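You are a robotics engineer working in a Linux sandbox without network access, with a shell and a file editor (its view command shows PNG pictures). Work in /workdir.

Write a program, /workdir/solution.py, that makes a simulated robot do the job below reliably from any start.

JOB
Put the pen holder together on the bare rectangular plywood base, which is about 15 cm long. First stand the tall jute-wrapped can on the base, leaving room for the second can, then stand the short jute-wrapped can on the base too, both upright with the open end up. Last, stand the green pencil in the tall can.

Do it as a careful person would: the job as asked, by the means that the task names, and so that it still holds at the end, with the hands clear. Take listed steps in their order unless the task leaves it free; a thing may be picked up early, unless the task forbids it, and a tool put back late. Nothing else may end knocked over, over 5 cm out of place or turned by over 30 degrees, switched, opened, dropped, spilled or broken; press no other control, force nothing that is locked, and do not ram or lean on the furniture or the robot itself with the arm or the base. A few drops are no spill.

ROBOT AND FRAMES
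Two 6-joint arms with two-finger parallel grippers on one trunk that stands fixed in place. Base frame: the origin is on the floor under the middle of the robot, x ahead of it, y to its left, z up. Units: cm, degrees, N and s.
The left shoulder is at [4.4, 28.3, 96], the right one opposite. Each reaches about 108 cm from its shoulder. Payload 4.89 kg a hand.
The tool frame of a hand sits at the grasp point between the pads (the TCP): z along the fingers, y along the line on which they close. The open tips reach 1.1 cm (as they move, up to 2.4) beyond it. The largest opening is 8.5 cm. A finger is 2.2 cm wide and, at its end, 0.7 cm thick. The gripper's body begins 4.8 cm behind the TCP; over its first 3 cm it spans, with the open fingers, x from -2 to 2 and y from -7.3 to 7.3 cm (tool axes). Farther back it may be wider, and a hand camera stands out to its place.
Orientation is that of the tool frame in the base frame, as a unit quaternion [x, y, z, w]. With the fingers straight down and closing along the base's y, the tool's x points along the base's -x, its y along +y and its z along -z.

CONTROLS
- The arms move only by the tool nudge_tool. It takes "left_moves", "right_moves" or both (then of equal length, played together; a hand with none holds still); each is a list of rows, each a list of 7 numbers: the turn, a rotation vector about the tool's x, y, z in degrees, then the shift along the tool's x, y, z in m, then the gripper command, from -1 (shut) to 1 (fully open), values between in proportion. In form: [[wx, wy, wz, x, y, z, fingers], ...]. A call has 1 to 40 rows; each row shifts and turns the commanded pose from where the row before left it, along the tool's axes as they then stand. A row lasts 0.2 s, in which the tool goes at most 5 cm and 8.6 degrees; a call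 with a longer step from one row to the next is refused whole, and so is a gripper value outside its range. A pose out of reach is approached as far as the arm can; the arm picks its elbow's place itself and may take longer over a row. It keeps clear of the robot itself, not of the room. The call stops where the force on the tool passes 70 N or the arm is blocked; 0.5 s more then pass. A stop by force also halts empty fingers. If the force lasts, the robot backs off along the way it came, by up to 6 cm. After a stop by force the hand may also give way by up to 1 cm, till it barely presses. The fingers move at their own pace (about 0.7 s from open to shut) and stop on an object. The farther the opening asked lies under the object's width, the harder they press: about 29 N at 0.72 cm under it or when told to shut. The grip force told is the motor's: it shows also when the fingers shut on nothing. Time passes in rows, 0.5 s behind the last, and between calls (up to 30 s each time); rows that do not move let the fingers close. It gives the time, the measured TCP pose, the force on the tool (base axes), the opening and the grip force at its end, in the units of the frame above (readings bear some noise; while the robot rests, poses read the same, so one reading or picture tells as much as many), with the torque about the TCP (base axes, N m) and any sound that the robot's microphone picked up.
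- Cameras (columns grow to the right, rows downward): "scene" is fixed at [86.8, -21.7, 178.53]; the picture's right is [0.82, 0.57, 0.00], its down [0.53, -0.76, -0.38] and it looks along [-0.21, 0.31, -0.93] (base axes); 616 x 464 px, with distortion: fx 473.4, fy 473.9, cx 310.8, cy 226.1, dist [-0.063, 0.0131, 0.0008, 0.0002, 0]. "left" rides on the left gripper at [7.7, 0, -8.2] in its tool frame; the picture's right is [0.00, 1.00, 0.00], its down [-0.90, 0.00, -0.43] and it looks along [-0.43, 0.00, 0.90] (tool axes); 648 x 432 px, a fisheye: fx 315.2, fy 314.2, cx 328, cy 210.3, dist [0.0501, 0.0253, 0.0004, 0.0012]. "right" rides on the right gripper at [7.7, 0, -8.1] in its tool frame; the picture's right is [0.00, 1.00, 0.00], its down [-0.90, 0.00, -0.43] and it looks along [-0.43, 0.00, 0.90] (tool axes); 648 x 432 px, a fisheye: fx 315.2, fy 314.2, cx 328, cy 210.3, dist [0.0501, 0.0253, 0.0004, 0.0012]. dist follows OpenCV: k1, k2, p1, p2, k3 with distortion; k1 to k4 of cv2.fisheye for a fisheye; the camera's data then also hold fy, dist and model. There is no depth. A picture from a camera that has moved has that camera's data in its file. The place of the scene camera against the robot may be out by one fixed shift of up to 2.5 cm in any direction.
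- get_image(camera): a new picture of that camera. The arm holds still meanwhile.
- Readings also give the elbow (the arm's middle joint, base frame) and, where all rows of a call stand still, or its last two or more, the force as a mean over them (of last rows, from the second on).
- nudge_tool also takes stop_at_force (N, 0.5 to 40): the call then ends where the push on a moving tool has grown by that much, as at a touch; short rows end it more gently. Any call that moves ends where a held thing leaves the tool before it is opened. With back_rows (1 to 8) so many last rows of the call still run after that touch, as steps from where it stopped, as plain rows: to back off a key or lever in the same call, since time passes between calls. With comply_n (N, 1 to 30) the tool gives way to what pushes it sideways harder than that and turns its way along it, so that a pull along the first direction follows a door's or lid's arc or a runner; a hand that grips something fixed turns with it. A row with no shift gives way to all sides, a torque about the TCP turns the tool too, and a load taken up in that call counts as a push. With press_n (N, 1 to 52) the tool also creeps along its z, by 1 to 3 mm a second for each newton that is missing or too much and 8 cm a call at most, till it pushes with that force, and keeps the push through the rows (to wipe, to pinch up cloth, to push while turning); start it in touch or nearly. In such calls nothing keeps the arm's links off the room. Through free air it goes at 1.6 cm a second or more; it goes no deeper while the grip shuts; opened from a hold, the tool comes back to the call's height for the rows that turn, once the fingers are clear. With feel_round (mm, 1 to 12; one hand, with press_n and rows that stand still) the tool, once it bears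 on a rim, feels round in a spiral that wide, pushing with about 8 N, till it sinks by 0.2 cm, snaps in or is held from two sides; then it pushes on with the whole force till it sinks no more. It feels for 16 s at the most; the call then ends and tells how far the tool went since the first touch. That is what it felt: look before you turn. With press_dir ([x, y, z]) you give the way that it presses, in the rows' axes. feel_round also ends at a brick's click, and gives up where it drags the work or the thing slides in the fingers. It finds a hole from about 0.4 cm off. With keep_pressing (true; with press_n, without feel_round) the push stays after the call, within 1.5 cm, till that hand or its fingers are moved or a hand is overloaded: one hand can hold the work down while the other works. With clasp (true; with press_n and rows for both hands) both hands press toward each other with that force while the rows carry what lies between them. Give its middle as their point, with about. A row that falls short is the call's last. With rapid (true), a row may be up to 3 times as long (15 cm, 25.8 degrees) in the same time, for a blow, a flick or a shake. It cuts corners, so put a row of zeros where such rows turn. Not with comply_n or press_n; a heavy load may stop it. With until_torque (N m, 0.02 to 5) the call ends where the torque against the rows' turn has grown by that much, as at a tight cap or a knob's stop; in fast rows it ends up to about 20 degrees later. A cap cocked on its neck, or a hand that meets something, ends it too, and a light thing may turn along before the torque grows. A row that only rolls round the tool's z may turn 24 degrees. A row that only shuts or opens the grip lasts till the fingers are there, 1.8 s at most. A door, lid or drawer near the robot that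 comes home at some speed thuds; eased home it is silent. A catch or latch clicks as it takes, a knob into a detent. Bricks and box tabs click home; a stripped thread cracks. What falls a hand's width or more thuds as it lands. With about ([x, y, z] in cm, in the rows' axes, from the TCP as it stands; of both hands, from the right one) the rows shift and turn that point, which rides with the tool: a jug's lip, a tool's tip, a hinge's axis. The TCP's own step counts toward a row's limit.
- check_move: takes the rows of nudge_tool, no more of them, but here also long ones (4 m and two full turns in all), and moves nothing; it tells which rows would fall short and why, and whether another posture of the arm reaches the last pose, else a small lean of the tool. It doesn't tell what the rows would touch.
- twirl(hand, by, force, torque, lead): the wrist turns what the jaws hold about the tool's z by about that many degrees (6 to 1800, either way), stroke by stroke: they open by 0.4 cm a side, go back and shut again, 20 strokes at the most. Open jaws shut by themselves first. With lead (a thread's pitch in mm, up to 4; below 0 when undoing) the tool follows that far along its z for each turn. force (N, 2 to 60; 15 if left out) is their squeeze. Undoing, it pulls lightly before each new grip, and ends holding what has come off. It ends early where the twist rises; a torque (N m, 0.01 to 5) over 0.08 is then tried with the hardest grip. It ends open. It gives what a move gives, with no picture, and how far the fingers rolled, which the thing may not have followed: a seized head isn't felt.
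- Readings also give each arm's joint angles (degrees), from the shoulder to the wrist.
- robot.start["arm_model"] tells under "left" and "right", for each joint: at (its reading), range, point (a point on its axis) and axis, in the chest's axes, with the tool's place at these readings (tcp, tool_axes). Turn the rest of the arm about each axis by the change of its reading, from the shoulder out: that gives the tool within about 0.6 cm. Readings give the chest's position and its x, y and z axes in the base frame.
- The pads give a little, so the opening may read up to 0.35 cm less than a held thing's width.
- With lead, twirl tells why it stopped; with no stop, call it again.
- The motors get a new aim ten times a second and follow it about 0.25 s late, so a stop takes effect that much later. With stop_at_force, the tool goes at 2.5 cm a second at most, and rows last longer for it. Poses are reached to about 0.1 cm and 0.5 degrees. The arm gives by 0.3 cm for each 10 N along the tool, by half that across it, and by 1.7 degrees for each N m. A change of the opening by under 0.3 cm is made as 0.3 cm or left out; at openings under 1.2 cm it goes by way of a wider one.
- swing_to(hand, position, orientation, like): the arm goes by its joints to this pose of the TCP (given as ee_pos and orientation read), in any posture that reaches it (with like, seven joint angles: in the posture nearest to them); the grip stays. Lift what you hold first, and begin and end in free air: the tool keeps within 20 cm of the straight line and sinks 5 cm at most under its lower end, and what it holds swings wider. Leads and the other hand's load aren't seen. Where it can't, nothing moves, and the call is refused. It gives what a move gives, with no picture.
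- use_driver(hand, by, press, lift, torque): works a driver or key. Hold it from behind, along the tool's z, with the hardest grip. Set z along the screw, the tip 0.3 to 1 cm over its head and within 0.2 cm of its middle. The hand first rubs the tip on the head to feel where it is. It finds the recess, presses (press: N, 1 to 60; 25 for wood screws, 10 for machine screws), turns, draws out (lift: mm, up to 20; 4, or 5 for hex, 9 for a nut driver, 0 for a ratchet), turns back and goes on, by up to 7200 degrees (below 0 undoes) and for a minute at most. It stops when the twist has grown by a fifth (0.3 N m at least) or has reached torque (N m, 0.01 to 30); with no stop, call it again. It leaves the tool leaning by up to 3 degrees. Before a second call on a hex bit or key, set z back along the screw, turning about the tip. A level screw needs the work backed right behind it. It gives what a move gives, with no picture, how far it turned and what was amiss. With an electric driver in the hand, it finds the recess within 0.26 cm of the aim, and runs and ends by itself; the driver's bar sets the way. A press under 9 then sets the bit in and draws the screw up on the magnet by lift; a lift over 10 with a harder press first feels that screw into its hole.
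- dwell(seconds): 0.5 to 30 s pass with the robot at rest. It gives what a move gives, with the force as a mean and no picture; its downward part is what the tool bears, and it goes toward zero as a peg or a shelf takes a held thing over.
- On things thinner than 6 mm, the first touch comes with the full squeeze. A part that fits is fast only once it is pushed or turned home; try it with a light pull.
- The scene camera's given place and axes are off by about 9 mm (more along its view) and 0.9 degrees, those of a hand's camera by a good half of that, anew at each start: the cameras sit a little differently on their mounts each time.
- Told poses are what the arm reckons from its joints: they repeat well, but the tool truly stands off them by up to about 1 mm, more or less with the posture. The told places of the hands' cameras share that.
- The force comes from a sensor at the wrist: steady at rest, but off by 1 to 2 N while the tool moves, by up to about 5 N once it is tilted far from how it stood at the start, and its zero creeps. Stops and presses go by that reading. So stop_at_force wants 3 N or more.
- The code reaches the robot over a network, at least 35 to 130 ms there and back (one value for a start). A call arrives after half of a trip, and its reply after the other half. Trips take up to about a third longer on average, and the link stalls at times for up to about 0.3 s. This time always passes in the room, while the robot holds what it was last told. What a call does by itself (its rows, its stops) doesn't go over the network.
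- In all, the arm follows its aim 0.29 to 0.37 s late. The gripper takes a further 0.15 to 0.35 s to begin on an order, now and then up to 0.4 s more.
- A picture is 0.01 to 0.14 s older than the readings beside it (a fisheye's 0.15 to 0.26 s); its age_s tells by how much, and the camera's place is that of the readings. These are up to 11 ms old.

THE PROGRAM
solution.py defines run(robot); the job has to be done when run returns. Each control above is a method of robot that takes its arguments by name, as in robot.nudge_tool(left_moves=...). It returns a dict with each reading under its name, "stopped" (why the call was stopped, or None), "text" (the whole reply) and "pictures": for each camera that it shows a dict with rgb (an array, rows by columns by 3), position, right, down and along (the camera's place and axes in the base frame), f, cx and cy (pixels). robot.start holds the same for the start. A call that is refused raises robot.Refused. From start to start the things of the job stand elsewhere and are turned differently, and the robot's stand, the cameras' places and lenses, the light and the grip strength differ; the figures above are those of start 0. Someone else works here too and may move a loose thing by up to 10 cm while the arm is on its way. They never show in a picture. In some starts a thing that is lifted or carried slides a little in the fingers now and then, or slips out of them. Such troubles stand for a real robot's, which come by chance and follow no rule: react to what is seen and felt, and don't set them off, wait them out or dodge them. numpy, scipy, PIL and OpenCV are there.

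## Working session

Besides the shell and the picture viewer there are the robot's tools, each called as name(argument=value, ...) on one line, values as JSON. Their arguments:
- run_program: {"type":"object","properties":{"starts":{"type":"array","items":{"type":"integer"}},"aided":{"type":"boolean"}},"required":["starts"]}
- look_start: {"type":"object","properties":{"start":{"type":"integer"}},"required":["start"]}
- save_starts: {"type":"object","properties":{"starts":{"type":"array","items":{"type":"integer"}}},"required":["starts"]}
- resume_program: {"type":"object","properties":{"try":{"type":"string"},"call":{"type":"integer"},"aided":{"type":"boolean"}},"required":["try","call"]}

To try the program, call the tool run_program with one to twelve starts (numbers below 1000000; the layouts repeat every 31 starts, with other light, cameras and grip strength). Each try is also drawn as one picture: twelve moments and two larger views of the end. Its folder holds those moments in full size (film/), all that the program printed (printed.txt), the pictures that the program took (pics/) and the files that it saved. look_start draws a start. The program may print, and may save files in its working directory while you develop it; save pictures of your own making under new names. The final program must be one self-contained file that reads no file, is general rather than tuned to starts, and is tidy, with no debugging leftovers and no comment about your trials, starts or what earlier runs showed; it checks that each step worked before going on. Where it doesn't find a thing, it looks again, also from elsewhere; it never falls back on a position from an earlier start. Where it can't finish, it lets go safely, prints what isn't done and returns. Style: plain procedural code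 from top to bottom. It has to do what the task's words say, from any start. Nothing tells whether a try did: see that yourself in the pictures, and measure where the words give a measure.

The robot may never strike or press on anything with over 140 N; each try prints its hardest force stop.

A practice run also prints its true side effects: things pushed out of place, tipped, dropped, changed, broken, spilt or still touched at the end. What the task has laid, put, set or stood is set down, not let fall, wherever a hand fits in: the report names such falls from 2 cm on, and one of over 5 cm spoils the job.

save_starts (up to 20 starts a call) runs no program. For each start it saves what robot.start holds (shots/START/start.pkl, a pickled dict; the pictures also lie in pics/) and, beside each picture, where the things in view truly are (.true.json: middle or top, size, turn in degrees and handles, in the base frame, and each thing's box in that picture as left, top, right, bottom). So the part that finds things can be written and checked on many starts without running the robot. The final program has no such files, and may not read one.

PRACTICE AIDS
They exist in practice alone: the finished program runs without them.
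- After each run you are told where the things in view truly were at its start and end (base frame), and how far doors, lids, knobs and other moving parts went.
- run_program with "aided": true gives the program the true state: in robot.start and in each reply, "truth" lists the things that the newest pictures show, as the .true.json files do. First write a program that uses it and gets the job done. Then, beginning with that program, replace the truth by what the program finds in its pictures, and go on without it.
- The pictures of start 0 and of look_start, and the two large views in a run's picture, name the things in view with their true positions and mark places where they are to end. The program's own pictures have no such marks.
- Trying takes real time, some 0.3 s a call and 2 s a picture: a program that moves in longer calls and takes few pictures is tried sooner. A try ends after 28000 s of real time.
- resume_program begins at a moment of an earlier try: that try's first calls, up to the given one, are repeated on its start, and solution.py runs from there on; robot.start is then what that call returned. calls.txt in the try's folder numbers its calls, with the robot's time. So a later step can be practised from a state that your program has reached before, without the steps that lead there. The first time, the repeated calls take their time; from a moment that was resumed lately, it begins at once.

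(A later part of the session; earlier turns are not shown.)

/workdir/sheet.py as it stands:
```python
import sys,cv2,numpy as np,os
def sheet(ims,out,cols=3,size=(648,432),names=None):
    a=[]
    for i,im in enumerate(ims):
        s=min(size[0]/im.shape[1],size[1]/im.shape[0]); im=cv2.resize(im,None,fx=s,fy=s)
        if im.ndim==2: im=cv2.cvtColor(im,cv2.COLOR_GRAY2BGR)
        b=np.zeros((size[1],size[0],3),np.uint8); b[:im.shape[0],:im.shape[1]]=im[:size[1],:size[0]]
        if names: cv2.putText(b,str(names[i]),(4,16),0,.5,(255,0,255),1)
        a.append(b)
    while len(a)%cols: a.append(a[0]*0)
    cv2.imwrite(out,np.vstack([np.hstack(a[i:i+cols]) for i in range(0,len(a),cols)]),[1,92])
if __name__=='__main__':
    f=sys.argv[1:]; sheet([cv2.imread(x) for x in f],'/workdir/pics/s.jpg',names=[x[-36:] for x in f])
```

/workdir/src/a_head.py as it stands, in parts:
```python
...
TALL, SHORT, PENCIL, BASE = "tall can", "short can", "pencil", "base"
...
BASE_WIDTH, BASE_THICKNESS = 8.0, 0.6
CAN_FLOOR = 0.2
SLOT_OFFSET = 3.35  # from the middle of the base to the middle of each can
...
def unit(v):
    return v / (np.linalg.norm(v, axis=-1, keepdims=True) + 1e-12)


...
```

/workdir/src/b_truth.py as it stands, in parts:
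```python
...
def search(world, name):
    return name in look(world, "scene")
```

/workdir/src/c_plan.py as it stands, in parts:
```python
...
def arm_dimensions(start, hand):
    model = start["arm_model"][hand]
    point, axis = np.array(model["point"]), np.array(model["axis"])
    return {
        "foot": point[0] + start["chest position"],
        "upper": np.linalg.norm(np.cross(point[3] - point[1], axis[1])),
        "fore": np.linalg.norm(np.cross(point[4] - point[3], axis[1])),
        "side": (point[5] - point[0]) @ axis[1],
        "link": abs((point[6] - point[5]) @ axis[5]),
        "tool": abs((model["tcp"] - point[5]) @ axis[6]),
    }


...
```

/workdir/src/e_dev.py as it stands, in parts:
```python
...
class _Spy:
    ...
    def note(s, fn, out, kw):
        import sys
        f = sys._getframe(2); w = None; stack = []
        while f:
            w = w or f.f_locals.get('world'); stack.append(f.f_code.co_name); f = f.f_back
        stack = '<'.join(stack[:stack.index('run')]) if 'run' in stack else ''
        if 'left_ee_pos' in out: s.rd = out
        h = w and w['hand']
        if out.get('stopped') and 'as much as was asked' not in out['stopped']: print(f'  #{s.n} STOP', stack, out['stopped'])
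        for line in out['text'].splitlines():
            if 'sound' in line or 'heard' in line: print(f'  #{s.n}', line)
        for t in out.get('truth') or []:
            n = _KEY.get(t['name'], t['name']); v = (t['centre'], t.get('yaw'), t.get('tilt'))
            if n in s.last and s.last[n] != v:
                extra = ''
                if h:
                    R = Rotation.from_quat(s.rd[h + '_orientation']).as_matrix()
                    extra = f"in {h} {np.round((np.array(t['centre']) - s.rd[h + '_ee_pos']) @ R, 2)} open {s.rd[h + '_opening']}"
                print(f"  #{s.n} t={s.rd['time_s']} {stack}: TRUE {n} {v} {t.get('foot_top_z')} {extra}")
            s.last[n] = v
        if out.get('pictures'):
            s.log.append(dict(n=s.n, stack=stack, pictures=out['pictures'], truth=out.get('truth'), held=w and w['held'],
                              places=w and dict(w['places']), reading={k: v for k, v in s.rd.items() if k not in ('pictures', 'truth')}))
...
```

run_program(starts=[3,4,5,6,7,8,10,11,12,13,15,17], aided=true)

```text
start 3: the program ran to its end; ended at 156 s after 96 calls; force stops 0; side effects: none; picture: runs/004_start3/film.png
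truly, at the start (base frame, cm): tall jute-wrapped can middle [73.7, 0.8, 83.8], turned -92.0 degrees; plywood base middle [83.8, -9.9, 78.3], turned -157.0 degrees; short jute-wrapped can middle [108.8, -21.5, 81.5], turned 140.0 degrees; pencil middle [77.3, 21.0, 78.4], turned -111.0 degrees
truly, at the end (base frame, cm): tall jute-wrapped can middle [86.9, -8.6, 84.4], turned -92.0 degrees; plywood base middle [83.8, -9.9, 78.3], turned -157.0 degrees; short jute-wrapped can middle [80.7, -11.2, 82.1], turned 155.0 degrees; pencil middle [88.0, -9.9, 88.1], turned -48.0 degrees
truly, parts that move: glue gun trigger turns from 0 (shut) to 24 (open) degrees: -0 at the start, -0 to -0 on the way, -0 at the end; loaded hot glue stick slides from 0 (shut) to 46 (open) mm: 0 at the start, 0 to 0 on the way, 0 at the end

start 4: the program ran to its end; ended at 153 s after 96 calls; force stops 0; side effects: none; picture: runs/004_start4/film.png
truly, at the start (base frame, cm): tall jute-wrapped can middle [76.1, 20.3, 83.8], turned 123.0 degrees; plywood base middle [82.5, 7.4, 78.3], turned -169.0 degrees; short jute-wrapped can middle [86.7, -24.0, 81.5], turned 176.0 degrees; pencil middle [97.5, -4.9, 78.4], turned -100.0 degrees
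truly, at the end (base frame, cm): tall jute-wrapped can middle [85.7, 8.1, 84.4], turned 124.0 degrees; plywood base middle [82.5, 7.4, 78.3], turned -169.0 degrees; short jute-wrapped can middle [79.2, 6.7, 82.1], turned -171.0 degrees; pencil middle [84.0, 8.0, 88.1], turned 178.0 degrees
truly, parts that move: glue gun trigger turns from 0 (shut) to 24 (open) degrees: -0 at the start, -0 to -0 on the way, -0 at the end; loaded hot glue stick slides from 0 (shut) to 46 (open) mm: 0 at the start, 0 to 0 on the way, 0 at the end

start 5: the program ran to its end; ended at 149 s after 96 calls; force stops 0; side effects: none; picture: runs/004_start5/film.png
truly, at the start (base frame, cm): tall jute-wrapped can middle [81.4, 26.2, 83.8], turned -90.0 degrees; plywood base middle [91.5, -4.0, 78.3], turned -18.0 degrees; short jute-wrapped can middle [101.9, -18.0, 81.5], turned 8.0 degrees; pencil middle [75.5, -8.9, 78.4], turned -128.0 degrees
truly, at the end (base frame, cm): tall jute-wrapped can middle [94.8, -5.0, 84.4], turned -89.0 degrees; plywood base middle [91.5, -4.0, 78.3], turned -18.0 degrees; short jute-wrapped can middle [88.4, -2.9, 82.1], turned 7.0 degrees; pencil middle [93.3, -4.1, 88.1], turned 133.0 degrees
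truly, parts that move: glue gun trigger turns from 0 (shut) to 24 (open) degrees: -0 at the start, -0 to -0 on the way, -0 at the end; loaded hot glue stick slides from 0 (shut) to 46 (open) mm: 0 at the start, 0 to 0 on the way, 0 at the end

start 6: the program ran to its end; ended at 136 s after 92 calls; force stops 0; side effects: none; picture: runs/004_start6/film.png
truly, at the start (base frame, cm): tall jute-wrapped can middle [67.1, 20.7, 83.8], turned -169.0 degrees; plywood base middle [84.8, -1.8, 78.3], turned 128.0 degrees; short jute-wrapped can middle [91.1, -16.9, 81.5], turned 113.0 degrees; pencil middle [76.0, -16.1, 78.4], turned 174.0 degrees
truly, at the end (base frame, cm): tall jute-wrapped can middle [82.7, 0.8, 84.4], turned -169.0 degrees; plywood base middle [84.8, -1.8, 78.3], turned 128.0 degrees; short jute-wrapped can middle [86.8, -4.4, 82.1], turned 121.0 degrees; pencil middle [82.2, -0.8, 88.1], turned -116.0 degrees
truly, parts that move: glue gun trigger turns from 0 (shut) to 24 (open) degrees: -0 at the start, -0 to -0 on the way, -0 at the end; loaded hot glue stick slides from 0 (shut) to 46 (open) mm: 0 at the start, 0 to 0 on the way, 0 at the end

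start 7: the program ran to its end; ended at 147 s after 95 calls; force stops 0; side effects: ply base was pushed out of place; picture: runs/004_start7/film.png
truly, at the start (base frame, cm): tall jute-wrapped can middle [73.5, 29.6, 83.8], turned -3.0 degrees; plywood base middle [89.3, -7.8, 78.3], turned -146.0 degrees; short jute-wrapped can middle [90.3, -24.3, 81.5], turned 40.0 degrees; pencil middle [74.9, 16.6, 78.4], turned 132.0 degrees
truly, at the end (base frame, cm): tall jute-wrapped can middle [98.8, 0.0, 84.4], turned -36.0 degrees; plywood base middle [95.7, 0.1, 78.3], turned -180.0 degrees; short jute-wrapped can middle [85.9, -4.3, 81.5], turned 48.0 degrees; pencil middle [98.3, 1.6, 88.1], turned -61.0 degrees
truly, parts that move: glue gun trigger turns from 0 (shut) to 24 (open) degrees: -0 at the start, -0 to -0 on the way, -0 at the end; loaded hot glue stick slides from 0 (shut) to 46 (open) mm: 0 at the start, 0 to 0 on the way, 0 at the end

start 8: the program ran to its end; ended at 145 s after 93 calls; force stops 0; side effects: none; picture: runs/004_start8/film.png
truly, at the start (base frame, cm): tall jute-wrapped can middle [71.7, 26.9, 83.8], turned -173.0 degrees; plywood base middle [85.8, -4.9, 78.3], turned -60.0 degrees; short jute-wrapped can middle [74.3, -20.7, 81.5], turned 47.0 degrees; pencil middle [89.5, 14.4, 78.4], turned -90.0 degrees
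truly, at the end (base frame, cm): tall jute-wrapped can middle [84.2, -2.2, 84.4], turned -174.0 degrees; plywood base middle [85.8, -4.9, 78.3], turned -60.0 degrees; short jute-wrapped can middle [87.5, -7.8, 82.1], turned 47.0 degrees; pencil middle [85.3, -3.3, 88.1], turned 128.0 degrees
truly, parts that move: glue gun trigger turns from 0 (shut) to 24 (open) degrees: -0 at the start, -0 to -0 on the way, -0 at the end; loaded hot glue stick slides from 0 (shut) to 46 (open) mm: 0 at the start, 0 to 0 on the way, 0 at the end

start 10: the program ran to its end; ended at 143 s after 95 calls; force stops 0; side effects: none; picture: runs/004_start10/film.png
truly, at the start (base frame, cm): tall jute-wrapped can middle [88.1, 6.6, 83.8], turned -35.0 degrees; plywood base middle [94.8, -9.4, 78.3], turned 136.0 degrees; short jute-wrapped can middle [68.6, -15.0, 81.5], turned 2.0 degrees; pencil middle [71.7, 7.5, 78.4], turned 175.0 degrees
truly, at the end (base frame, cm): tall jute-wrapped can middle [97.2, -11.7, 84.4], turned -35.0 degrees; plywood base middle [94.8, -9.4, 78.3], turned 136.0 degrees; short jute-wrapped can middle [92.4, -7.1, 82.1], turned 2.0 degrees; pencil middle [97.4, -13.3, 88.1], turned -77.0 degrees
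truly, parts that move: glue gun trigger turns from 0 (shut) to 24 (open) degrees: -0 at the start, -0 to -0 on the way, -0 at the end; loaded hot glue stick slides from 0 (shut) to 46 (open) mm: 0 at the start, 0 to 0 on the way, 0 at the end

start 11: the program ran to its end; ended at 152 s after 93 calls; force stops 0; side effects: none; picture: runs/004_start11/film.png
truly, at the start (base frame, cm): tall jute-wrapped can middle [96.1, 13.3, 83.8], turned 95.0 degrees; plywood base middle [101.8, -11.0, 78.3], turned -6.0 degrees; short jute-wrapped can middle [83.1, -13.5, 81.5], turned -31.0 degrees; pencil middle [72.6, -2.7, 78.4], turned 83.0 degrees
truly, at the end (base frame, cm): tall jute-wrapped can middle [105.2, -11.3, 84.4], turned 88.0 degrees; plywood base middle [101.8, -11.0, 78.3], turned -6.0 degrees; short jute-wrapped can middle [98.5, -10.6, 82.1], turned -31.0 degrees; pencil middle [105.7, -9.7, 88.1], turned 74.0 degrees
truly, parts that move: glue gun trigger turns from 0 (shut) to 24 (open) degrees: -0 at the start, -0 to -0 on the way, -0 at the end; loaded hot glue stick slides from 0 (shut) to 46 (open) mm: 0 at the start, 0 to 0 on the way, 0 at the end

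start 12: the program ran to its end; ended at 157 s after 94 calls; force stops 0; side effects: none; picture: runs/004_start12/film.png
truly, at the start (base frame, cm): tall jute-wrapped can middle [71.5, 32.9, 83.8], turned -79.0 degrees; plywood base middle [92.7, 11.1, 78.3], turned -163.0 degrees; short jute-wrapped can middle [81.9, -27.4, 81.5], turned -24.0 degrees; pencil middle [74.4, 17.3, 78.4], turned 83.0 degrees
truly, at the end (base frame, cm): tall jute-wrapped can middle [95.9, 12.1, 84.4], turned -78.0 degrees; plywood base middle [92.7, 11.1, 78.3], turned -163.0 degrees; short jute-wrapped can middle [89.5, 10.1, 82.1], turned -2.0 degrees; pencil middle [95.5, 10.6, 88.0], turned 69.0 degrees
truly, parts that move: glue gun trigger turns from 0 (shut) to 24 (open) degrees: -0 at the start, -0 to -0 on the way, -0 at the end; loaded hot glue stick slides from 0 (shut) to 46 (open) mm: 0 at the start, 0 to 0 on the way, 0 at the end

start 13: the program ran to its end; ended at 173 s after 105 calls; force stops 0; side effects: none; picture: runs/004_start13/film.png
truly, at the start (base frame, cm): tall jute-wrapped can middle [77.9, 30.5, 83.8], turned -141.0 degrees; plywood base middle [90.0, -7.8, 78.3], turned 100.0 degrees; short jute-wrapped can middle [90.5, -33.7, 81.5], turned 7.0 degrees; pencil middle [77.8, 16.0, 78.4], turned -100.0 degrees
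truly, at the end (base frame, cm): tall jute-wrapped can middle [89.4, -4.5, 84.4], turned -141.0 degrees; plywood base middle [90.0, -7.8, 78.3], turned 100.0 degrees; short jute-wrapped can middle [90.6, -11.1, 82.1], turned 7.0 degrees; pencil middle [87.7, -4.4, 88.1], turned 3.0 degrees
truly, parts that move: glue gun trigger turns from 0 (shut) to 24 (open) degrees: -0 at the start, -0 to -0 on the way, -0 at the end; loaded hot glue stick slides from 0 (shut) to 46 (open) mm: 0 at the start, 0 to 0 on the way, 0 at the end

start 15: the program ran to its end; ended at 143 s after 91 calls; force stops 0; side effects: none; picture: runs/004_start15/film.png
truly, at the start (base frame, cm): tall jute-wrapped can middle [81.3, 25.0, 83.8], turned -141.0 degrees; plywood base middle [97.0, 5.3, 78.3], turned -154.0 degrees; short jute-wrapped can middle [81.6, -31.9, 81.5], turned -174.0 degrees; pencil middle [89.6, -14.4, 78.4], turned 62.0 degrees
truly, at the end (base frame, cm): tall jute-wrapped can middle [100.1, 6.7, 84.4], turned -140.0 degrees; plywood base middle [97.0, 5.3, 78.3], turned -154.0 degrees; short jute-wrapped can middle [93.9, 3.8, 82.1], turned -174.0 degrees; pencil middle [99.5, 5.1, 88.1], turned 69.0 degrees
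truly, parts that move: glue gun trigger turns from 0 (shut) to 24 (open) degrees: -0 at the start, -0 to -0 on the way, -0 at the end; loaded hot glue stick slides from 0 (shut) to 46 (open) mm: 0 at the start, 0 to 0 on the way, 0 at the end

start 17: the program ran to its end; ended at 147 s after 94 calls; force stops 0; side effects: ply base was pushed out of place; picture: runs/004_start17/film.png
truly, at the start (base frame, cm): tall jute-wrapped can middle [83.9, 18.2, 83.8], turned -171.0 degrees; plywood base middle [94.8, -6.0, 78.3], turned 8.0 degrees; short jute-wrapped can middle [66.8, -27.4, 81.5], turned 96.0 degrees; pencil middle [69.8, 1.1, 78.4], turned -91.0 degrees
truly, at the end (base frame, cm): tall jute-wrapped can middle [107.3, -1.6, 84.4], turned 178.0 degrees; plywood base middle [104.1, -1.5, 78.3], turned -3.0 degrees; short jute-wrapped can middle [93.9, -3.5, 81.5], turned 107.0 degrees; pencil middle [106.7, 0.0, 88.1], turned -68.0 degrees
truly, parts that move: glue gun trigger turns from 0 (shut) to 24 (open) degrees: -0 at the start, -0 to -0 on the way, -0 at the end
```

```bash
cd /workdir/runs; sed -i "s/            if n in s.last and s.last\[n\] != v:/            if n in s.last and s.last[n] != v and n != 'button':/" ../src/e_dev.py
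cat > ../moves.py <<'E'
import re,sys,glob,numpy as np
for f in sys.argv[1:]:
    inh={}
    for l in open(f+'/printed.txt'):
        m=re.match(r'\s+#(\d+) t=(\S+) (\S*): TRUE (.*?) \((.*?)\) .*in \w+ \[(.*)\] open (\S+)',l)
        if m and m[4]!='button':
            n=m[4]; op=float(m[7]); p=np.array(m[6].split(),float)
            held=(abs(op-5.6)<.5 and 'can' in n or op<1 and n=='pencil') and np.linalg.norm(p)<9
            if held:
                if n in inh and np.linalg.norm(inh[n]-p)>.3: print(f,'SLIDE',inh[n],l.strip()[:170])
                inh[n]=p
            else:
                if not m[3].startswith('set_fingers<put') and not(n=='pencil' and 'put_down' in m[3] and op>1): print(f,l.strip()[:170])
                inh.pop(n,None)
        elif re.search('STOP|sound|lost|no route',l): print(f,l.strip()[:200])
E
python ../moves.py 003_* 004_* | head -40; grep -v button 004_start7/printed.txt | sed -n '15,30p' | cut -c1-150
```

```text
003_start0 SLIDE [-1.84 -0.05  2.61] #32 t=53.8 move<travel<put_down: TRUE tall can ([96.0, 3.5, 84.6], 172.0, 4) [78.5, 90.7] in left [-2.76  0.05  4.01] open 5.63
003_start1 #68 t=93.2 move<pick: TRUE pencil ([80.8, -17.6, 78.4], -176.0, 87) [78.0, 78.8] in left [-0.65 -7.63  3.81] open 3.04
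003_start16 SLIDE [-0.63  0.05  0.59] #54 t=94.7 move<travel<put_down: TRUE short can ([95.5, 16.0, 83.8], -21.0, 2) [80.2, 87.4] in left [-1.1   0.03  0.56] open 5.57
003_start2 #70 t=107.3 move<pick: TRUE pencil ([71.3, 6.9, 78.4], -96.0, 69) [77.9, 78.9] in left [ 2.22 -6.02  2.42] open 2.99
003_start2 #71 t=110.3 move<lower_to_touch<pick: TRUE pencil ([71.3, 6.9, 78.4], -96.0, 72) [77.9, 78.9] in left [ 1.79 -5.95  1.61] open 2.99
003_start9 SLIDE [-2.39  0.05  2.12] #31 t=45.5 move<travel<put_down: TRUE tall can ([108.1, 14.9, 85.8], -6.0, 1) [79.9, 91.7] in left [-2.84  0.02  2.37] open 5.62
004_start10 #45 t=69.3 move<travel<pick: TRUE short can ([72.2, -9.9, 81.5], 3.0, 0) [78.0, 85.0] in left [-3.43 -5.75  8.5 ] open 8.52
004_start12 SLIDE [-4.   -0.17  4.44] #80 t=138.3 move<travel<put_down: TRUE pencil ([96.0, 12.2, 101.0], 46.0, 90) [92.4, 109.6] in left [-3.71 -0.22  4.32] open 0.68
004_start13 #71 t=117.0 move<pick: TRUE pencil ([84.2, 9.4, 78.4], -100.0, 117) [77.8, 78.9] in left [ 1.31 -7.34  2.92] open 3.0
004_start13 #72 t=119.9 move<lower_to_touch<pick: TRUE pencil ([84.3, 9.3, 78.4], -100.0, 126) [77.8, 78.9] in left [ 0.94 -7.58  2.04] open 3.0
004_start17 #55 t=89.2 move<travel<put_down: TRUE tall can ([102.5, -3.3, 84.4], -178.0, 0) [78.6, 90.3] in left [ 8.72 -3.08  6.84] open 5.48
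004_start17 #55 t=89.2 move<travel<put_down: TRUE base ([99.3, -3.4, 78.3], 2.0, 0) [78.0, 78.6] in left [ 2.59 -2.95  9.99] open 5.48
004_start17 SLIDE [-0.55  0.02  0.79] #55 t=89.2 move<travel<put_down: TRUE short can ([89.6, -6.4, 81.5], 109.0, 1) [78.0, 85.1] in left [-3.49  0.05  1.77] open 5.48
004_start17 #59 t=92.1 move<travel<put_down: TRUE tall can ([107.3, -1.6, 84.4], 178.0, 0) [78.6, 90.3] in left [ 8.91 -1.97  6.95] open 5.48
004_start17 #59 t=92.1 move<travel<put_down: TRUE base ([104.1, -1.5, 78.3], -3.0, 0) [78.0, 78.6] in left [ 2.78 -2.08 10.09] open 5.48
004_start17 SLIDE [-3.33 -0.05  1.58] #61 t=95.2 move<lower_to_touch<put_down: TRUE short can ([94.0, -3.5, 81.6], 107.0, 0) [78.1, 85.1] in left [-3.11  0.02  0.82] open 5.56
004_start3 #45 t=76.1 move<travel<pick: TRUE short can ([109.5, -14.6, 81.5], 140.0, 0) [78.0, 85.0] in right [ 0.86 -6.02 11.99] open 8.5
004_start3 #46 t=77.2 look<pick: TRUE short can ([109.6, -13.5, 81.5], 140.0, 0) [78.0, 85.0] in right [ 1.23 -7.03 12.33] open 8.5
004_start4 #45 t=79.1 move<travel<pick: TRUE short can ([89.7, -19.0, 81.5], 175.0, 0) [78.0, 85.0] in right [-2.41 -9.46 10.86] open 8.51
004_start4 #46 t=80.6 move<travel<pick: TRUE short can ([90.5, -17.7, 81.5], 174.0, 0) [78.0, 85.0] in right [-0.52 -7.25 10.59] open 8.51
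004_start5 #45 t=72.5 move<travel<pick: TRUE short can ([105.6, -23.1, 81.5], 7.0, 0) [78.0, 85.0] in right [ 2.71  4.03 12.74] open 8.52
004_start5 #46 t=73.5 look<pick: TRUE short can ([106.5, -24.4, 81.5], 7.0, 0) [78.0, 85.0] in right [ 3.69  5.03 13.44] open 8.52
004_start7 #44 t=69.0 move<travel<pick: TRUE short can ([87.9, -30.0, 81.5], 41.0, 0) [78.0, 85.0] in right [-5.77  3.06  6.94] open 8.52
004_start7 #45 t=70.1 look<pick: TRUE short can ([87.8, -30.2, 81.5], 41.0, 0) [78.0, 85.0] in right [-5.91  3.14  6.83] open 8.52
004_start7 #56 t=84.1 move<travel<put_down: TRUE tall can ([93.3, -2.9, 84.4], -30.0, 0) [78.6, 90.3] in right [ 7.47 -1.28  5.87] open 5.56
004_start7 #56 t=84.1 move<travel<put_down: TRUE base ([90.1, -3.1, 78.3], -173.0, 0) [78.0, 78.6] in right [ 1.8  -3.09  9.34] open 5.56
004_start7 SLIDE [-0.57 -0.    0.73] #56 t=84.1 move<travel<put_down: TRUE short can ([85.6, -10.5, 81.5], 49.0, 0) [78.0, 85.1] in right [-2.99  0.05  2.1 ] open 5.56
004_start7 #60 t=88.0 move<travel<put_down: TRUE tall can ([98.7, -0.1, 84.4], -36.0, 0) [78.6, 90.3] in right [9.19 4.52 7.08] open 5.56
004_start7 #60 t=88.0 move<travel<put_down: TRUE base ([95.6, 0.0, 78.3], -180.0, 0) [78.0, 78.6] in right [ 3.72  2.57 10.7 ] open 5.56
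004_start7 #61 t=89.5 move<put_down: TRUE tall can ([98.8, 0.0, 84.4], -36.0, 0) [78.6, 90.3] in right [9.21 4.54 7.12] open 5.56
004_start7 #61 t=89.5 move<put_down: TRUE base ([95.7, 0.1, 78.3], -180.0, 0) [78.0, 78.6] in right [ 3.73  2.57 10.72] open 5.56
  #37 t=54.8 move<lower_to_touch<put_down: TRUE tall can ([92.1, -5.9, 84.5], -3.0, 0) [78.6, 90.3] in left [-1.73 -0.06  2.56] open 5.68
touch True [-0.03 -0.02 -0.05  0.02 -0.07] [1.6, 2.5, 1.3]
  #38 t=56.6 set_fingers<put_down: TRUE tall can ([92.1, -5.9, 84.4], -3.0, 0) [78.6, 90.3] in left [-1.78 -0.06  2.64] open 7.36
plan short can 0.0 [ 90.3 -24.3  82.4  37.5  35.    1.    5.    0. ] [86.52 -9.67 83.   37.5  35.    1.    5.    0.  ] None
  #44 t=69.0 move<travel<pick: TRUE short can ([87.9, -30.0, 81.5], 41.0, 0) [78.0, 85.0] in right [-5.77  3.06  6.94] open 8.52
  #45 t=70.1 look<pick: TRUE short can ([87.8, -30.2, 81.5], 41.0, 0) [78.0, 85.0] in right [-5.91  3.14  6.83] open 8.52
plan short can 0.0 [ 87.8 -30.2  82.4  37.5  35.    1.    5.    0. ] [86.52 -9.67 83.   37.5  35.    1.    5.    0.  ] None
  #51 t=78.0 set_fingers<pick: TRUE short can ([87.8, -30.3, 81.5], 41.0, 0) [78.0, 85.0] in right [-0.58  0.03  0.75] open 5.6
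opening 5.6 [0.1, 0.0, -0.1]
  #52 t=79.6 move<pick: TRUE short can ([87.8, -30.3, 84.0], 41.0, 0) [80.5, 87.5] in right [-0.57 -0.    0.73] open 5.6
  #56 t=84.1 move<travel<put_down: TRUE tall can ([93.3, -2.9, 84.4], -30.0, 0) [78.6, 90.3] in right [ 7.47 -1.28  5.87] open 5.56
  #56 t=84.1 move<travel<put_down: TRUE base ([90.1, -3.1, 78.3], -173.0, 0) [78.0, 78.6] in right [ 1.8  -3.09  9.34] open 5.56
  #56 t=84.1 move<travel<put_down: TRUE short can ([85.6, -10.5, 81.5], 49.0, 0) [78.0, 85.1] in right [-2.99  0.05  2.1 ] open 5.56
  #60 t=88.0 move<travel<put_down: TRUE tall can ([98.7, -0.1, 84.4], -36.0, 0) [78.6, 90.3] in right [9.19 4.52 7.08] open 5.56
  #60 t=88.0 move<travel<put_down: TRUE base ([95.6, 0.0, 78.3], -180.0, 0) [78.0, 78.6] in right [ 3.72  2.57 10.7 ] open 5.56
  #60 t=88.0 move<travel<put_down: TRUE short can ([85.8, -4.3, 81.5], 48.0, 0) [78.0, 85.0] in right [-2.97  0.08  2.11] open 5.56
```

```bash
cd /workdir/src; cat > b1_cam.py <<'E'
# ---------------------------------------------------------------- cameras

def corrected(picture, error):
    """A view: the picture with its camera shifted and turned, in its own axes, by the six numbers of `error`."""
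    axes = np.column_stack([picture["right"], picture["down"], picture["along"]])
    turn = Rotation.from_rotvec(error[3:], degrees=True).as_matrix()
    return {**picture, "origin": picture["position"] + axes @ error[:3], "axes": axes @ turn}


def project(view, points):
    """Pixel columns and rows of points; those far outside the field of view get (-9, -9)."""
    local = (points - view["origin"]) @ view["axes"]
    depth = np.maximum(local[..., 2], 1e-3)
    x, y, k = local[..., 0] / depth, local[..., 1] / depth, view["dist"]
    r2 = x * x + y * y + 1e-12
    if view["model"] == "fisheye":
        angle = np.arctan(np.sqrt(r2))
        scale = angle * np.polyval([k[3], k[2], k[1], k[0], 1], angle**2) / np.sqrt(r2)
        x, y, limit = x * scale, y * scale, 16
    else:
        scale = np.polyval([k[4], k[1], k[0], 1], r2) + 2 * (k[2] * y + k[3] * x)
        x, y, limit = x * scale + k[3] * r2, y * scale + k[2] * r2, 1.7
    pixels = np.stack([view["f"] * x + view["cx"], view["fy"] * y + view["cy"]], axis=-1)
    return np.where((r2 < limit)[..., None], pixels, -9.0)


def rays(view, pixels):
    matrix = np.array([[view["f"], 0, view["cx"]], [0, view["fy"], view["cy"]], [0, 0, 1]])
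    lens = cv2.fisheye if view["model"] == "fisheye" else cv2
    flat = lens.undistortPoints(np.array(pixels, float).reshape(-1, 1, 2), matrix, np.array(view["dist"], float))[:, 0]
    return unit(np.column_stack([flat, np.ones(len(flat))])) @ view["axes"].T


def at_height(view, directions, height):
    return view["origin"] + directions * (height - view["origin"][2]) / directions[..., 2:]


def sample(view, layer, points):
    """The layer's values where the points show, NaN outside the picture."""
    pixels = project(view, points)
    return map_coordinates(layer, [pixels[..., 1], pixels[..., 0]], order=1, cval=np.nan)


def work_area(height, cell):
    """A level grid of points over all that lies in front of the robot within reach; rows go with y."""
    x, y = np.meshgrid(np.arange(45, 122, cell), np.arange(-62, 62, cell))
    return np.stack([x, y, np.full_like(x, height)], axis=-1)


def blur(image, sigma):
    return cv2.GaussianBlur(image, (0, 0), sigma)


def grain(view, grid):
    """The fine pattern of the surface as seen from straight above."""
    brightness = sample(view, np.log(blur(view["rgb"].astype(np.float32).mean(axis=2), 0.6) + 20), grid)
    return np.clip(np.nan_to_num(blur(brightness, 0.7) - blur(brightness, 2.5)), -0.04, 0.04)


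def rough_table_height(scene, hand_views):
    """The height at which the scene camera and the hand cameras see the same pattern."""
    heights, scores = np.arange(60.0, 100.0), []
    for height in heights:
        grid = work_area(height, 0.5)
        pattern = grain(scene, grid)[8:-8, 8:-8]
        scores.append(sum(cv2.matchTemplate(grain(view, grid), pattern, cv2.TM_CCORR_NORMED).max() for view in hand_views))
    return heights[np.argmax(scores)]


def match_table(scene, view, height, search):
    """Pairs of points, one for each view, at which they show the same patch of the table."""
    cell, half = 0.2, 16
    grid, wide = work_area(height, cell), half + int(search / cell)
    ours, theirs = grain(scene, grid), grain(view, grid)
    pairs = []
    for row, col in itertools.product(*(range(wide, size - wide - 1, 18) for size in ours.shape)):
        patch = ours[row - half:row + half + 1, col - half:col + half + 1]
        window = theirs[row - wide:row + wide + 1, col - wide:col + wide + 1]
        if not patch.all() or not theirs[row, col]:
            continue
        score = cv2.matchTemplate(window, patch, cv2.TM_CCOEFF_NORMED)
        _, peak, _, (x, y) = cv2.minMaxLoc(score)
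        if peak > 0.6 and 0 < min(x, y) and max(x, y) < len(score) - 1:
            before, after = np.array([score[y, x - 1], score[y - 1, x]]), np.array([score[y, x + 1], score[y + 1, x]])
            shift = np.array([x, y]) - (wide - half) + (after - before) / (2 * (2 * peak - before - after) + 1e-9)
            pairs.append([grid[row, col], grid[row, col] + np.append(cell * shift, 0)])
    return np.reshape(pairs, (-1, 2, 3))


def calibration_misses(unknowns, scene_picture, matches):
    """The matched patches' places on the table, and how far apart the two cameras see each."""
    errors, height = dict(zip(CAMERAS, unknowns[:18].reshape(3, 6))), unknowns[18]
    scene = corrected(scene_picture, errors["scene"])
    ours, theirs = [], []
    for camera, picture, scene_pixels, pixels in matches:
        view = corrected(picture, errors[camera])
        ours.append(at_height(scene, rays(scene, scene_pixels), height))
        theirs.append(at_height(view, rays(view, pixels), height))
    return np.vstack(ours), (np.vstack(theirs) - np.vstack(ours))[:, :2]


def calibration_residuals(unknowns, scene_picture, matches):
    usual_errors = np.repeat([2.0, 1.0, 0.4, 0.5, 0.4, 0.5], 3)
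    return np.append(calibration_misses(unknowns, scene_picture, matches)[1], 0.05 * unknowns[:18] / usual_errors)


def calibrate(world, scene_picture, shots):
    """Finds the cameras' mounting errors and the table's height from the table's pattern; tells whether it could."""
    for search in (5.0, 1.2, 0.6):
        scene = corrected(scene_picture, world["error"]["scene"])
        matches = []
        for camera, picture in shots:
            view = corrected(picture, world["error"][camera])
            pairs = match_table(scene, view, world["table"], search)
            if len(pairs):
                matches.append((camera, picture, project(scene, pairs[:, 0]), project(view, pairs[:, 1])))
        if not matches:
            return False
        unknowns = np.append([world["error"][camera] for camera in CAMERAS], world["table"])
        for loss in ("soft_l1", "cauchy"):
            unknowns = least_squares(calibration_residuals, unknowns, args=(scene_picture, matches),
                                     loss=loss, f_scale=0.08, max_nfev=40).x
        world["error"], world["table"] = dict(zip(CAMERAS, unknowns[:18].reshape(3, 6))), unknowns[18]
    points, misses = calibration_misses(unknowns, scene_picture, matches)
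    agree = np.linalg.norm(misses, axis=1) < 0.15
    world["table_points"] = np.unique(points[agree].round(2), axis=0)
    return agree.sum() > 100 and agree.mean() > 0.6


E
sed -i 's/^UP = /CAMERAS = ("scene", "left", "right")\nUP = /; s/^CAN_FLOOR = 0.2/CAN_FLOOR = 1.0/' a_head.py
cat > t3.py <<'E'
for f in 'a_head b1_cam'.split(): exec(open(f'/workdir/src/{f}.py').read())
import pickle,glob,time,sys
np.set_printoptions(precision=2, suppress=True, linewidth=200)
for d in sys.argv[1:]:
    log=pickle.load(open(d+'/log.pkl','rb')); t0=time.time()
    sp=log[0]['pictures']['scene']
    shots=[(c,p) for e in log if 'survey' in e['stack'] for c,p in e['pictures'].items() if c!='scene']
    Z=np.zeros(6)
    h=rough_table_height(corrected(sp,Z),[corrected(p,Z) for c,p in (shots[0],)]); t1=time.time()
    w=dict(table=h,error={c:Z for c in CAMERAS})
    ok=calibrate(w,sp,shots)
    print(d[-8:],h,ok,round(w['table'],2),len(w['table_points']),*w['error'].values(),round(t1-t0,1),round(time.time()-t1,1))
    pickle.dump(w,open('/workdir/cal/'+d.split('/')[-1]+'.pkl','wb'))
E
mkdir -p ../cal; python t3.py ../runs/003_* ../runs/004_*
```

```text
3_start0 73.0 True 77.82 221 [-0.24  1.69  3.11  0.03  0.67  0.52] [ 0.61  0.19 -0.22  0.47  0.46  0.46] [ 0.52  0.12 -0.49 -0.4   0.41  0.56] 0.6 2.2
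3_start1 78.0 True 77.87 339 [-0.46 -0.47  2.02 -0.62 -0.05  0.15] [ 0.38 -0.06  0.58 -0.12 -0.12  0.49] [ 0.26 -0.02  1.23 -0.13 -0.1   0.43] 0.6 2.5
_start14 77.0 True 77.91 305 [ 0.29  0.84  0.53 -0.21 -0.11 -0.46] [ 0.06  0.17  0.52 -0.07 -0.06 -0.26] [ 0.02 -0.03 -0.38 -0.08  0.26  0.36] 0.6 2.1
_start16 78.0 True 77.96 271 [ 1.47  2.46  0.77 -0.09 -0.19 -1.07] [ 0.14  0.45 -0.25 -0.07 -0.39  0.29] [-0.09  0.13  0.69 -0.1   0.28 -0.19] 0.6 2.3
3_start2 79.0 True 78.02 365 [-0.28  1.24  0.25  0.55 -1.5  -0.24] [ 0.1  -0.5   0.1   0.09 -0.82 -0.32] [ 0.49  0.55  0.43 -0.1   0.2   0.34] 0.6 2.2
3_start9 76.0 True 77.8 337 [-0.63 -0.33  1.32  0.46  0.91  0.64] [-0.09  0.03  0.55  0.15  0.53 -0.67] [ 0.42 -0.1   0.02 -0.41  0.33 -0.53] 0.6 2.4
_start10 77.0 True 77.9 344 [ 0.05  0.35  0.07 -0.32  0.7   0.24] [ 0.36 -0.73  0.83  0.45 -0.01 -0.02] [-0.58  1.23 -0.05  0.45  0.46 -0.35] 0.6 2.2
_start11 77.0 True 77.97 296 [ 1.56  1.52  1.9  -0.7  -1.2   0.19] [ 0.01  0.1   0.51  0.27  1.07 -0.5 ] [ 0.83  0.05  0.62  0.19  0.25 -0.23] 0.6 2.2
_start12 76.0 True 78.0 341 [ 1.11  1.06  1.71 -0.9  -1.09  0.71] [-0.55  0.07  0.7   0.3   0.06  0.06] [-0.54 -0.12 -0.07 -0.27 -0.3  -0.19] 0.6 2.4
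_start13 78.0 True 78.06 213 [-1.29 -1.89 -0.21  0.31 -0.61  0.61] [ 0.29  0.04  0.18 -0.23 -0.05  0.04] [ 0.26 -0.16 -0.64 -0.47  0.32  0.11] 0.6 2.2
_start15 77.0 True 78.03 291 [ 0.72  1.77  0.38  0.57  0.12 -0.34] [-0.15 -0.21 -0.28 -0.32  0.24  0.01] [ 0.25  0.17 -0.31 -0.12 -0.24  0.3 ] 0.7 2.4
_start17 77.0 True 78.02 258 [-0.4   0.38  1.36 -0.67  0.38  0.28] [-0.11  0.35 -0.1   0.56  0.52 -0.88] [ 0.07 -0.04 -0.19  0.59  0.04 -0.08] 0.6 2.1
4_start3 77.0 True 77.99 373 [-1.18  1.79  1.07  0.25 -0.77  0.05] [ 0.58  0.19 -0.26 -0.36 -0.23 -0.45] [-0.05  0.27 -0.1   0.13 -0.29 -0.32] 0.6 2.6
4_start4 77.0 True 78.04 280 [ 1.91  0.87 -0.6  -0.85 -0.59  0.37] [ 0.47  0.09 -0.27 -0.17 -0.18  0.33] [-0.22  0.01 -0.41 -0.18  0.18  0.34] 0.6 2.2
4_start5 77.0 True 78.0 364 [-0.35  0.47 -0.2   0.07  0.17 -0.47] [-0.02  0.03  0.8  -0.37 -0.26  0.18] [ 0.36  0.33 -0.06 -0.69 -0.33 -0.15] 0.7 2.4
4_start6 76.0 True 78.06 283 [ 0.41  0.75  0.8   0.32 -0.64 -0.25] [ 0.29  0.38  0.44 -0.02 -0.42 -0.05] [-0.04  0.03 -0.12 -0.29  0.03  0.78] 0.7 2.1
4_start7 77.0 True 77.97 324 [ 0.23  0.17  1.87  0.72  0.75 -0.15] [ 0.06  0.12  0.14 -0.25  0.42  0.14] [-0.14  0.46 -0.04  0.17 -0.24  0.02] 0.6 2.3
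4_start8 77.0 True 77.78 364 [-0.03  0.43  2.71  0.2   0.48 -0.4 ] [ 0.08  0.09 -0.2   0.02  0.28 -0.61] [ 0.29 -0.04  0.14  0.34 -0.15 -0.18] 0.6 2.3
```

```bash
cd /workdir/src; cat > data.py <<'E'
import pickle,glob,sys,os,time
sys.path.insert(0,'/workdir')
from sheet import sheet
np.set_printoptions(precision=2, suppress=True, linewidth=200)
KEY = {'tall jute-wrapped can': TALL, 'short jute-wrapped can': SHORT, 'pencil': PENCIL, 'plywood base': BASE}
def frames(pat):
    for d in sorted(sum((glob.glob('/workdir/runs/'+p) for p in pat.split(',')),[])):
        if not os.path.exists(d+'/log.pkl'): continue
        log=pickle.load(open(d+'/log.pkl','rb')); name=d.split('/')[-1]
        w=log[-1].get('cal') or pickle.load(open(f'/workdir/cal/{name}.pkl','rb')); T={}
        for e in log:
            for t in e['truth'] or []:
                if t['name'] in KEY: T[KEY[t['name']]]=t
            for c,p in e['pictures'].items():
                yield name,w,e,c,corrected(p,w['error'][c]),dict(T)
E
cat > t4.py <<'E'
for f in 'a_head b1_cam data'.split(): exec(open(f'/workdir/src/{f}.py').read())
ims=[];names=[];done=set()
for name,w,e,c,v,T in frames('00[34]_*'):
    if c!='scene' and e['stack']=='look<put_down' and e['held'] and e['held'][0]==SHORT:
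        if name in done: ims.append(v['rgb'][:,:,::-1].copy()); names.append(name)
        done.add(name)
sheet(ims[:12],'/workdir/pics/s.jpg',4,(432,288),names)
ims=[];names=[]
for name,w,e,c,v,T in frames('003_*'):
    if c!='scene' and e['stack']=='look<put_down' and (e['held'] and e['held'][0]==PENCIL or T[PENCIL]['centre'][2]>85):
        ims.append(v['rgb'][:,:,::-1].copy()); names.append(name)
sheet(ims[:9],'/workdir/pics/s2.jpg',3,(540,360),names)
E
python t4.py
```

```text
(no output)
```

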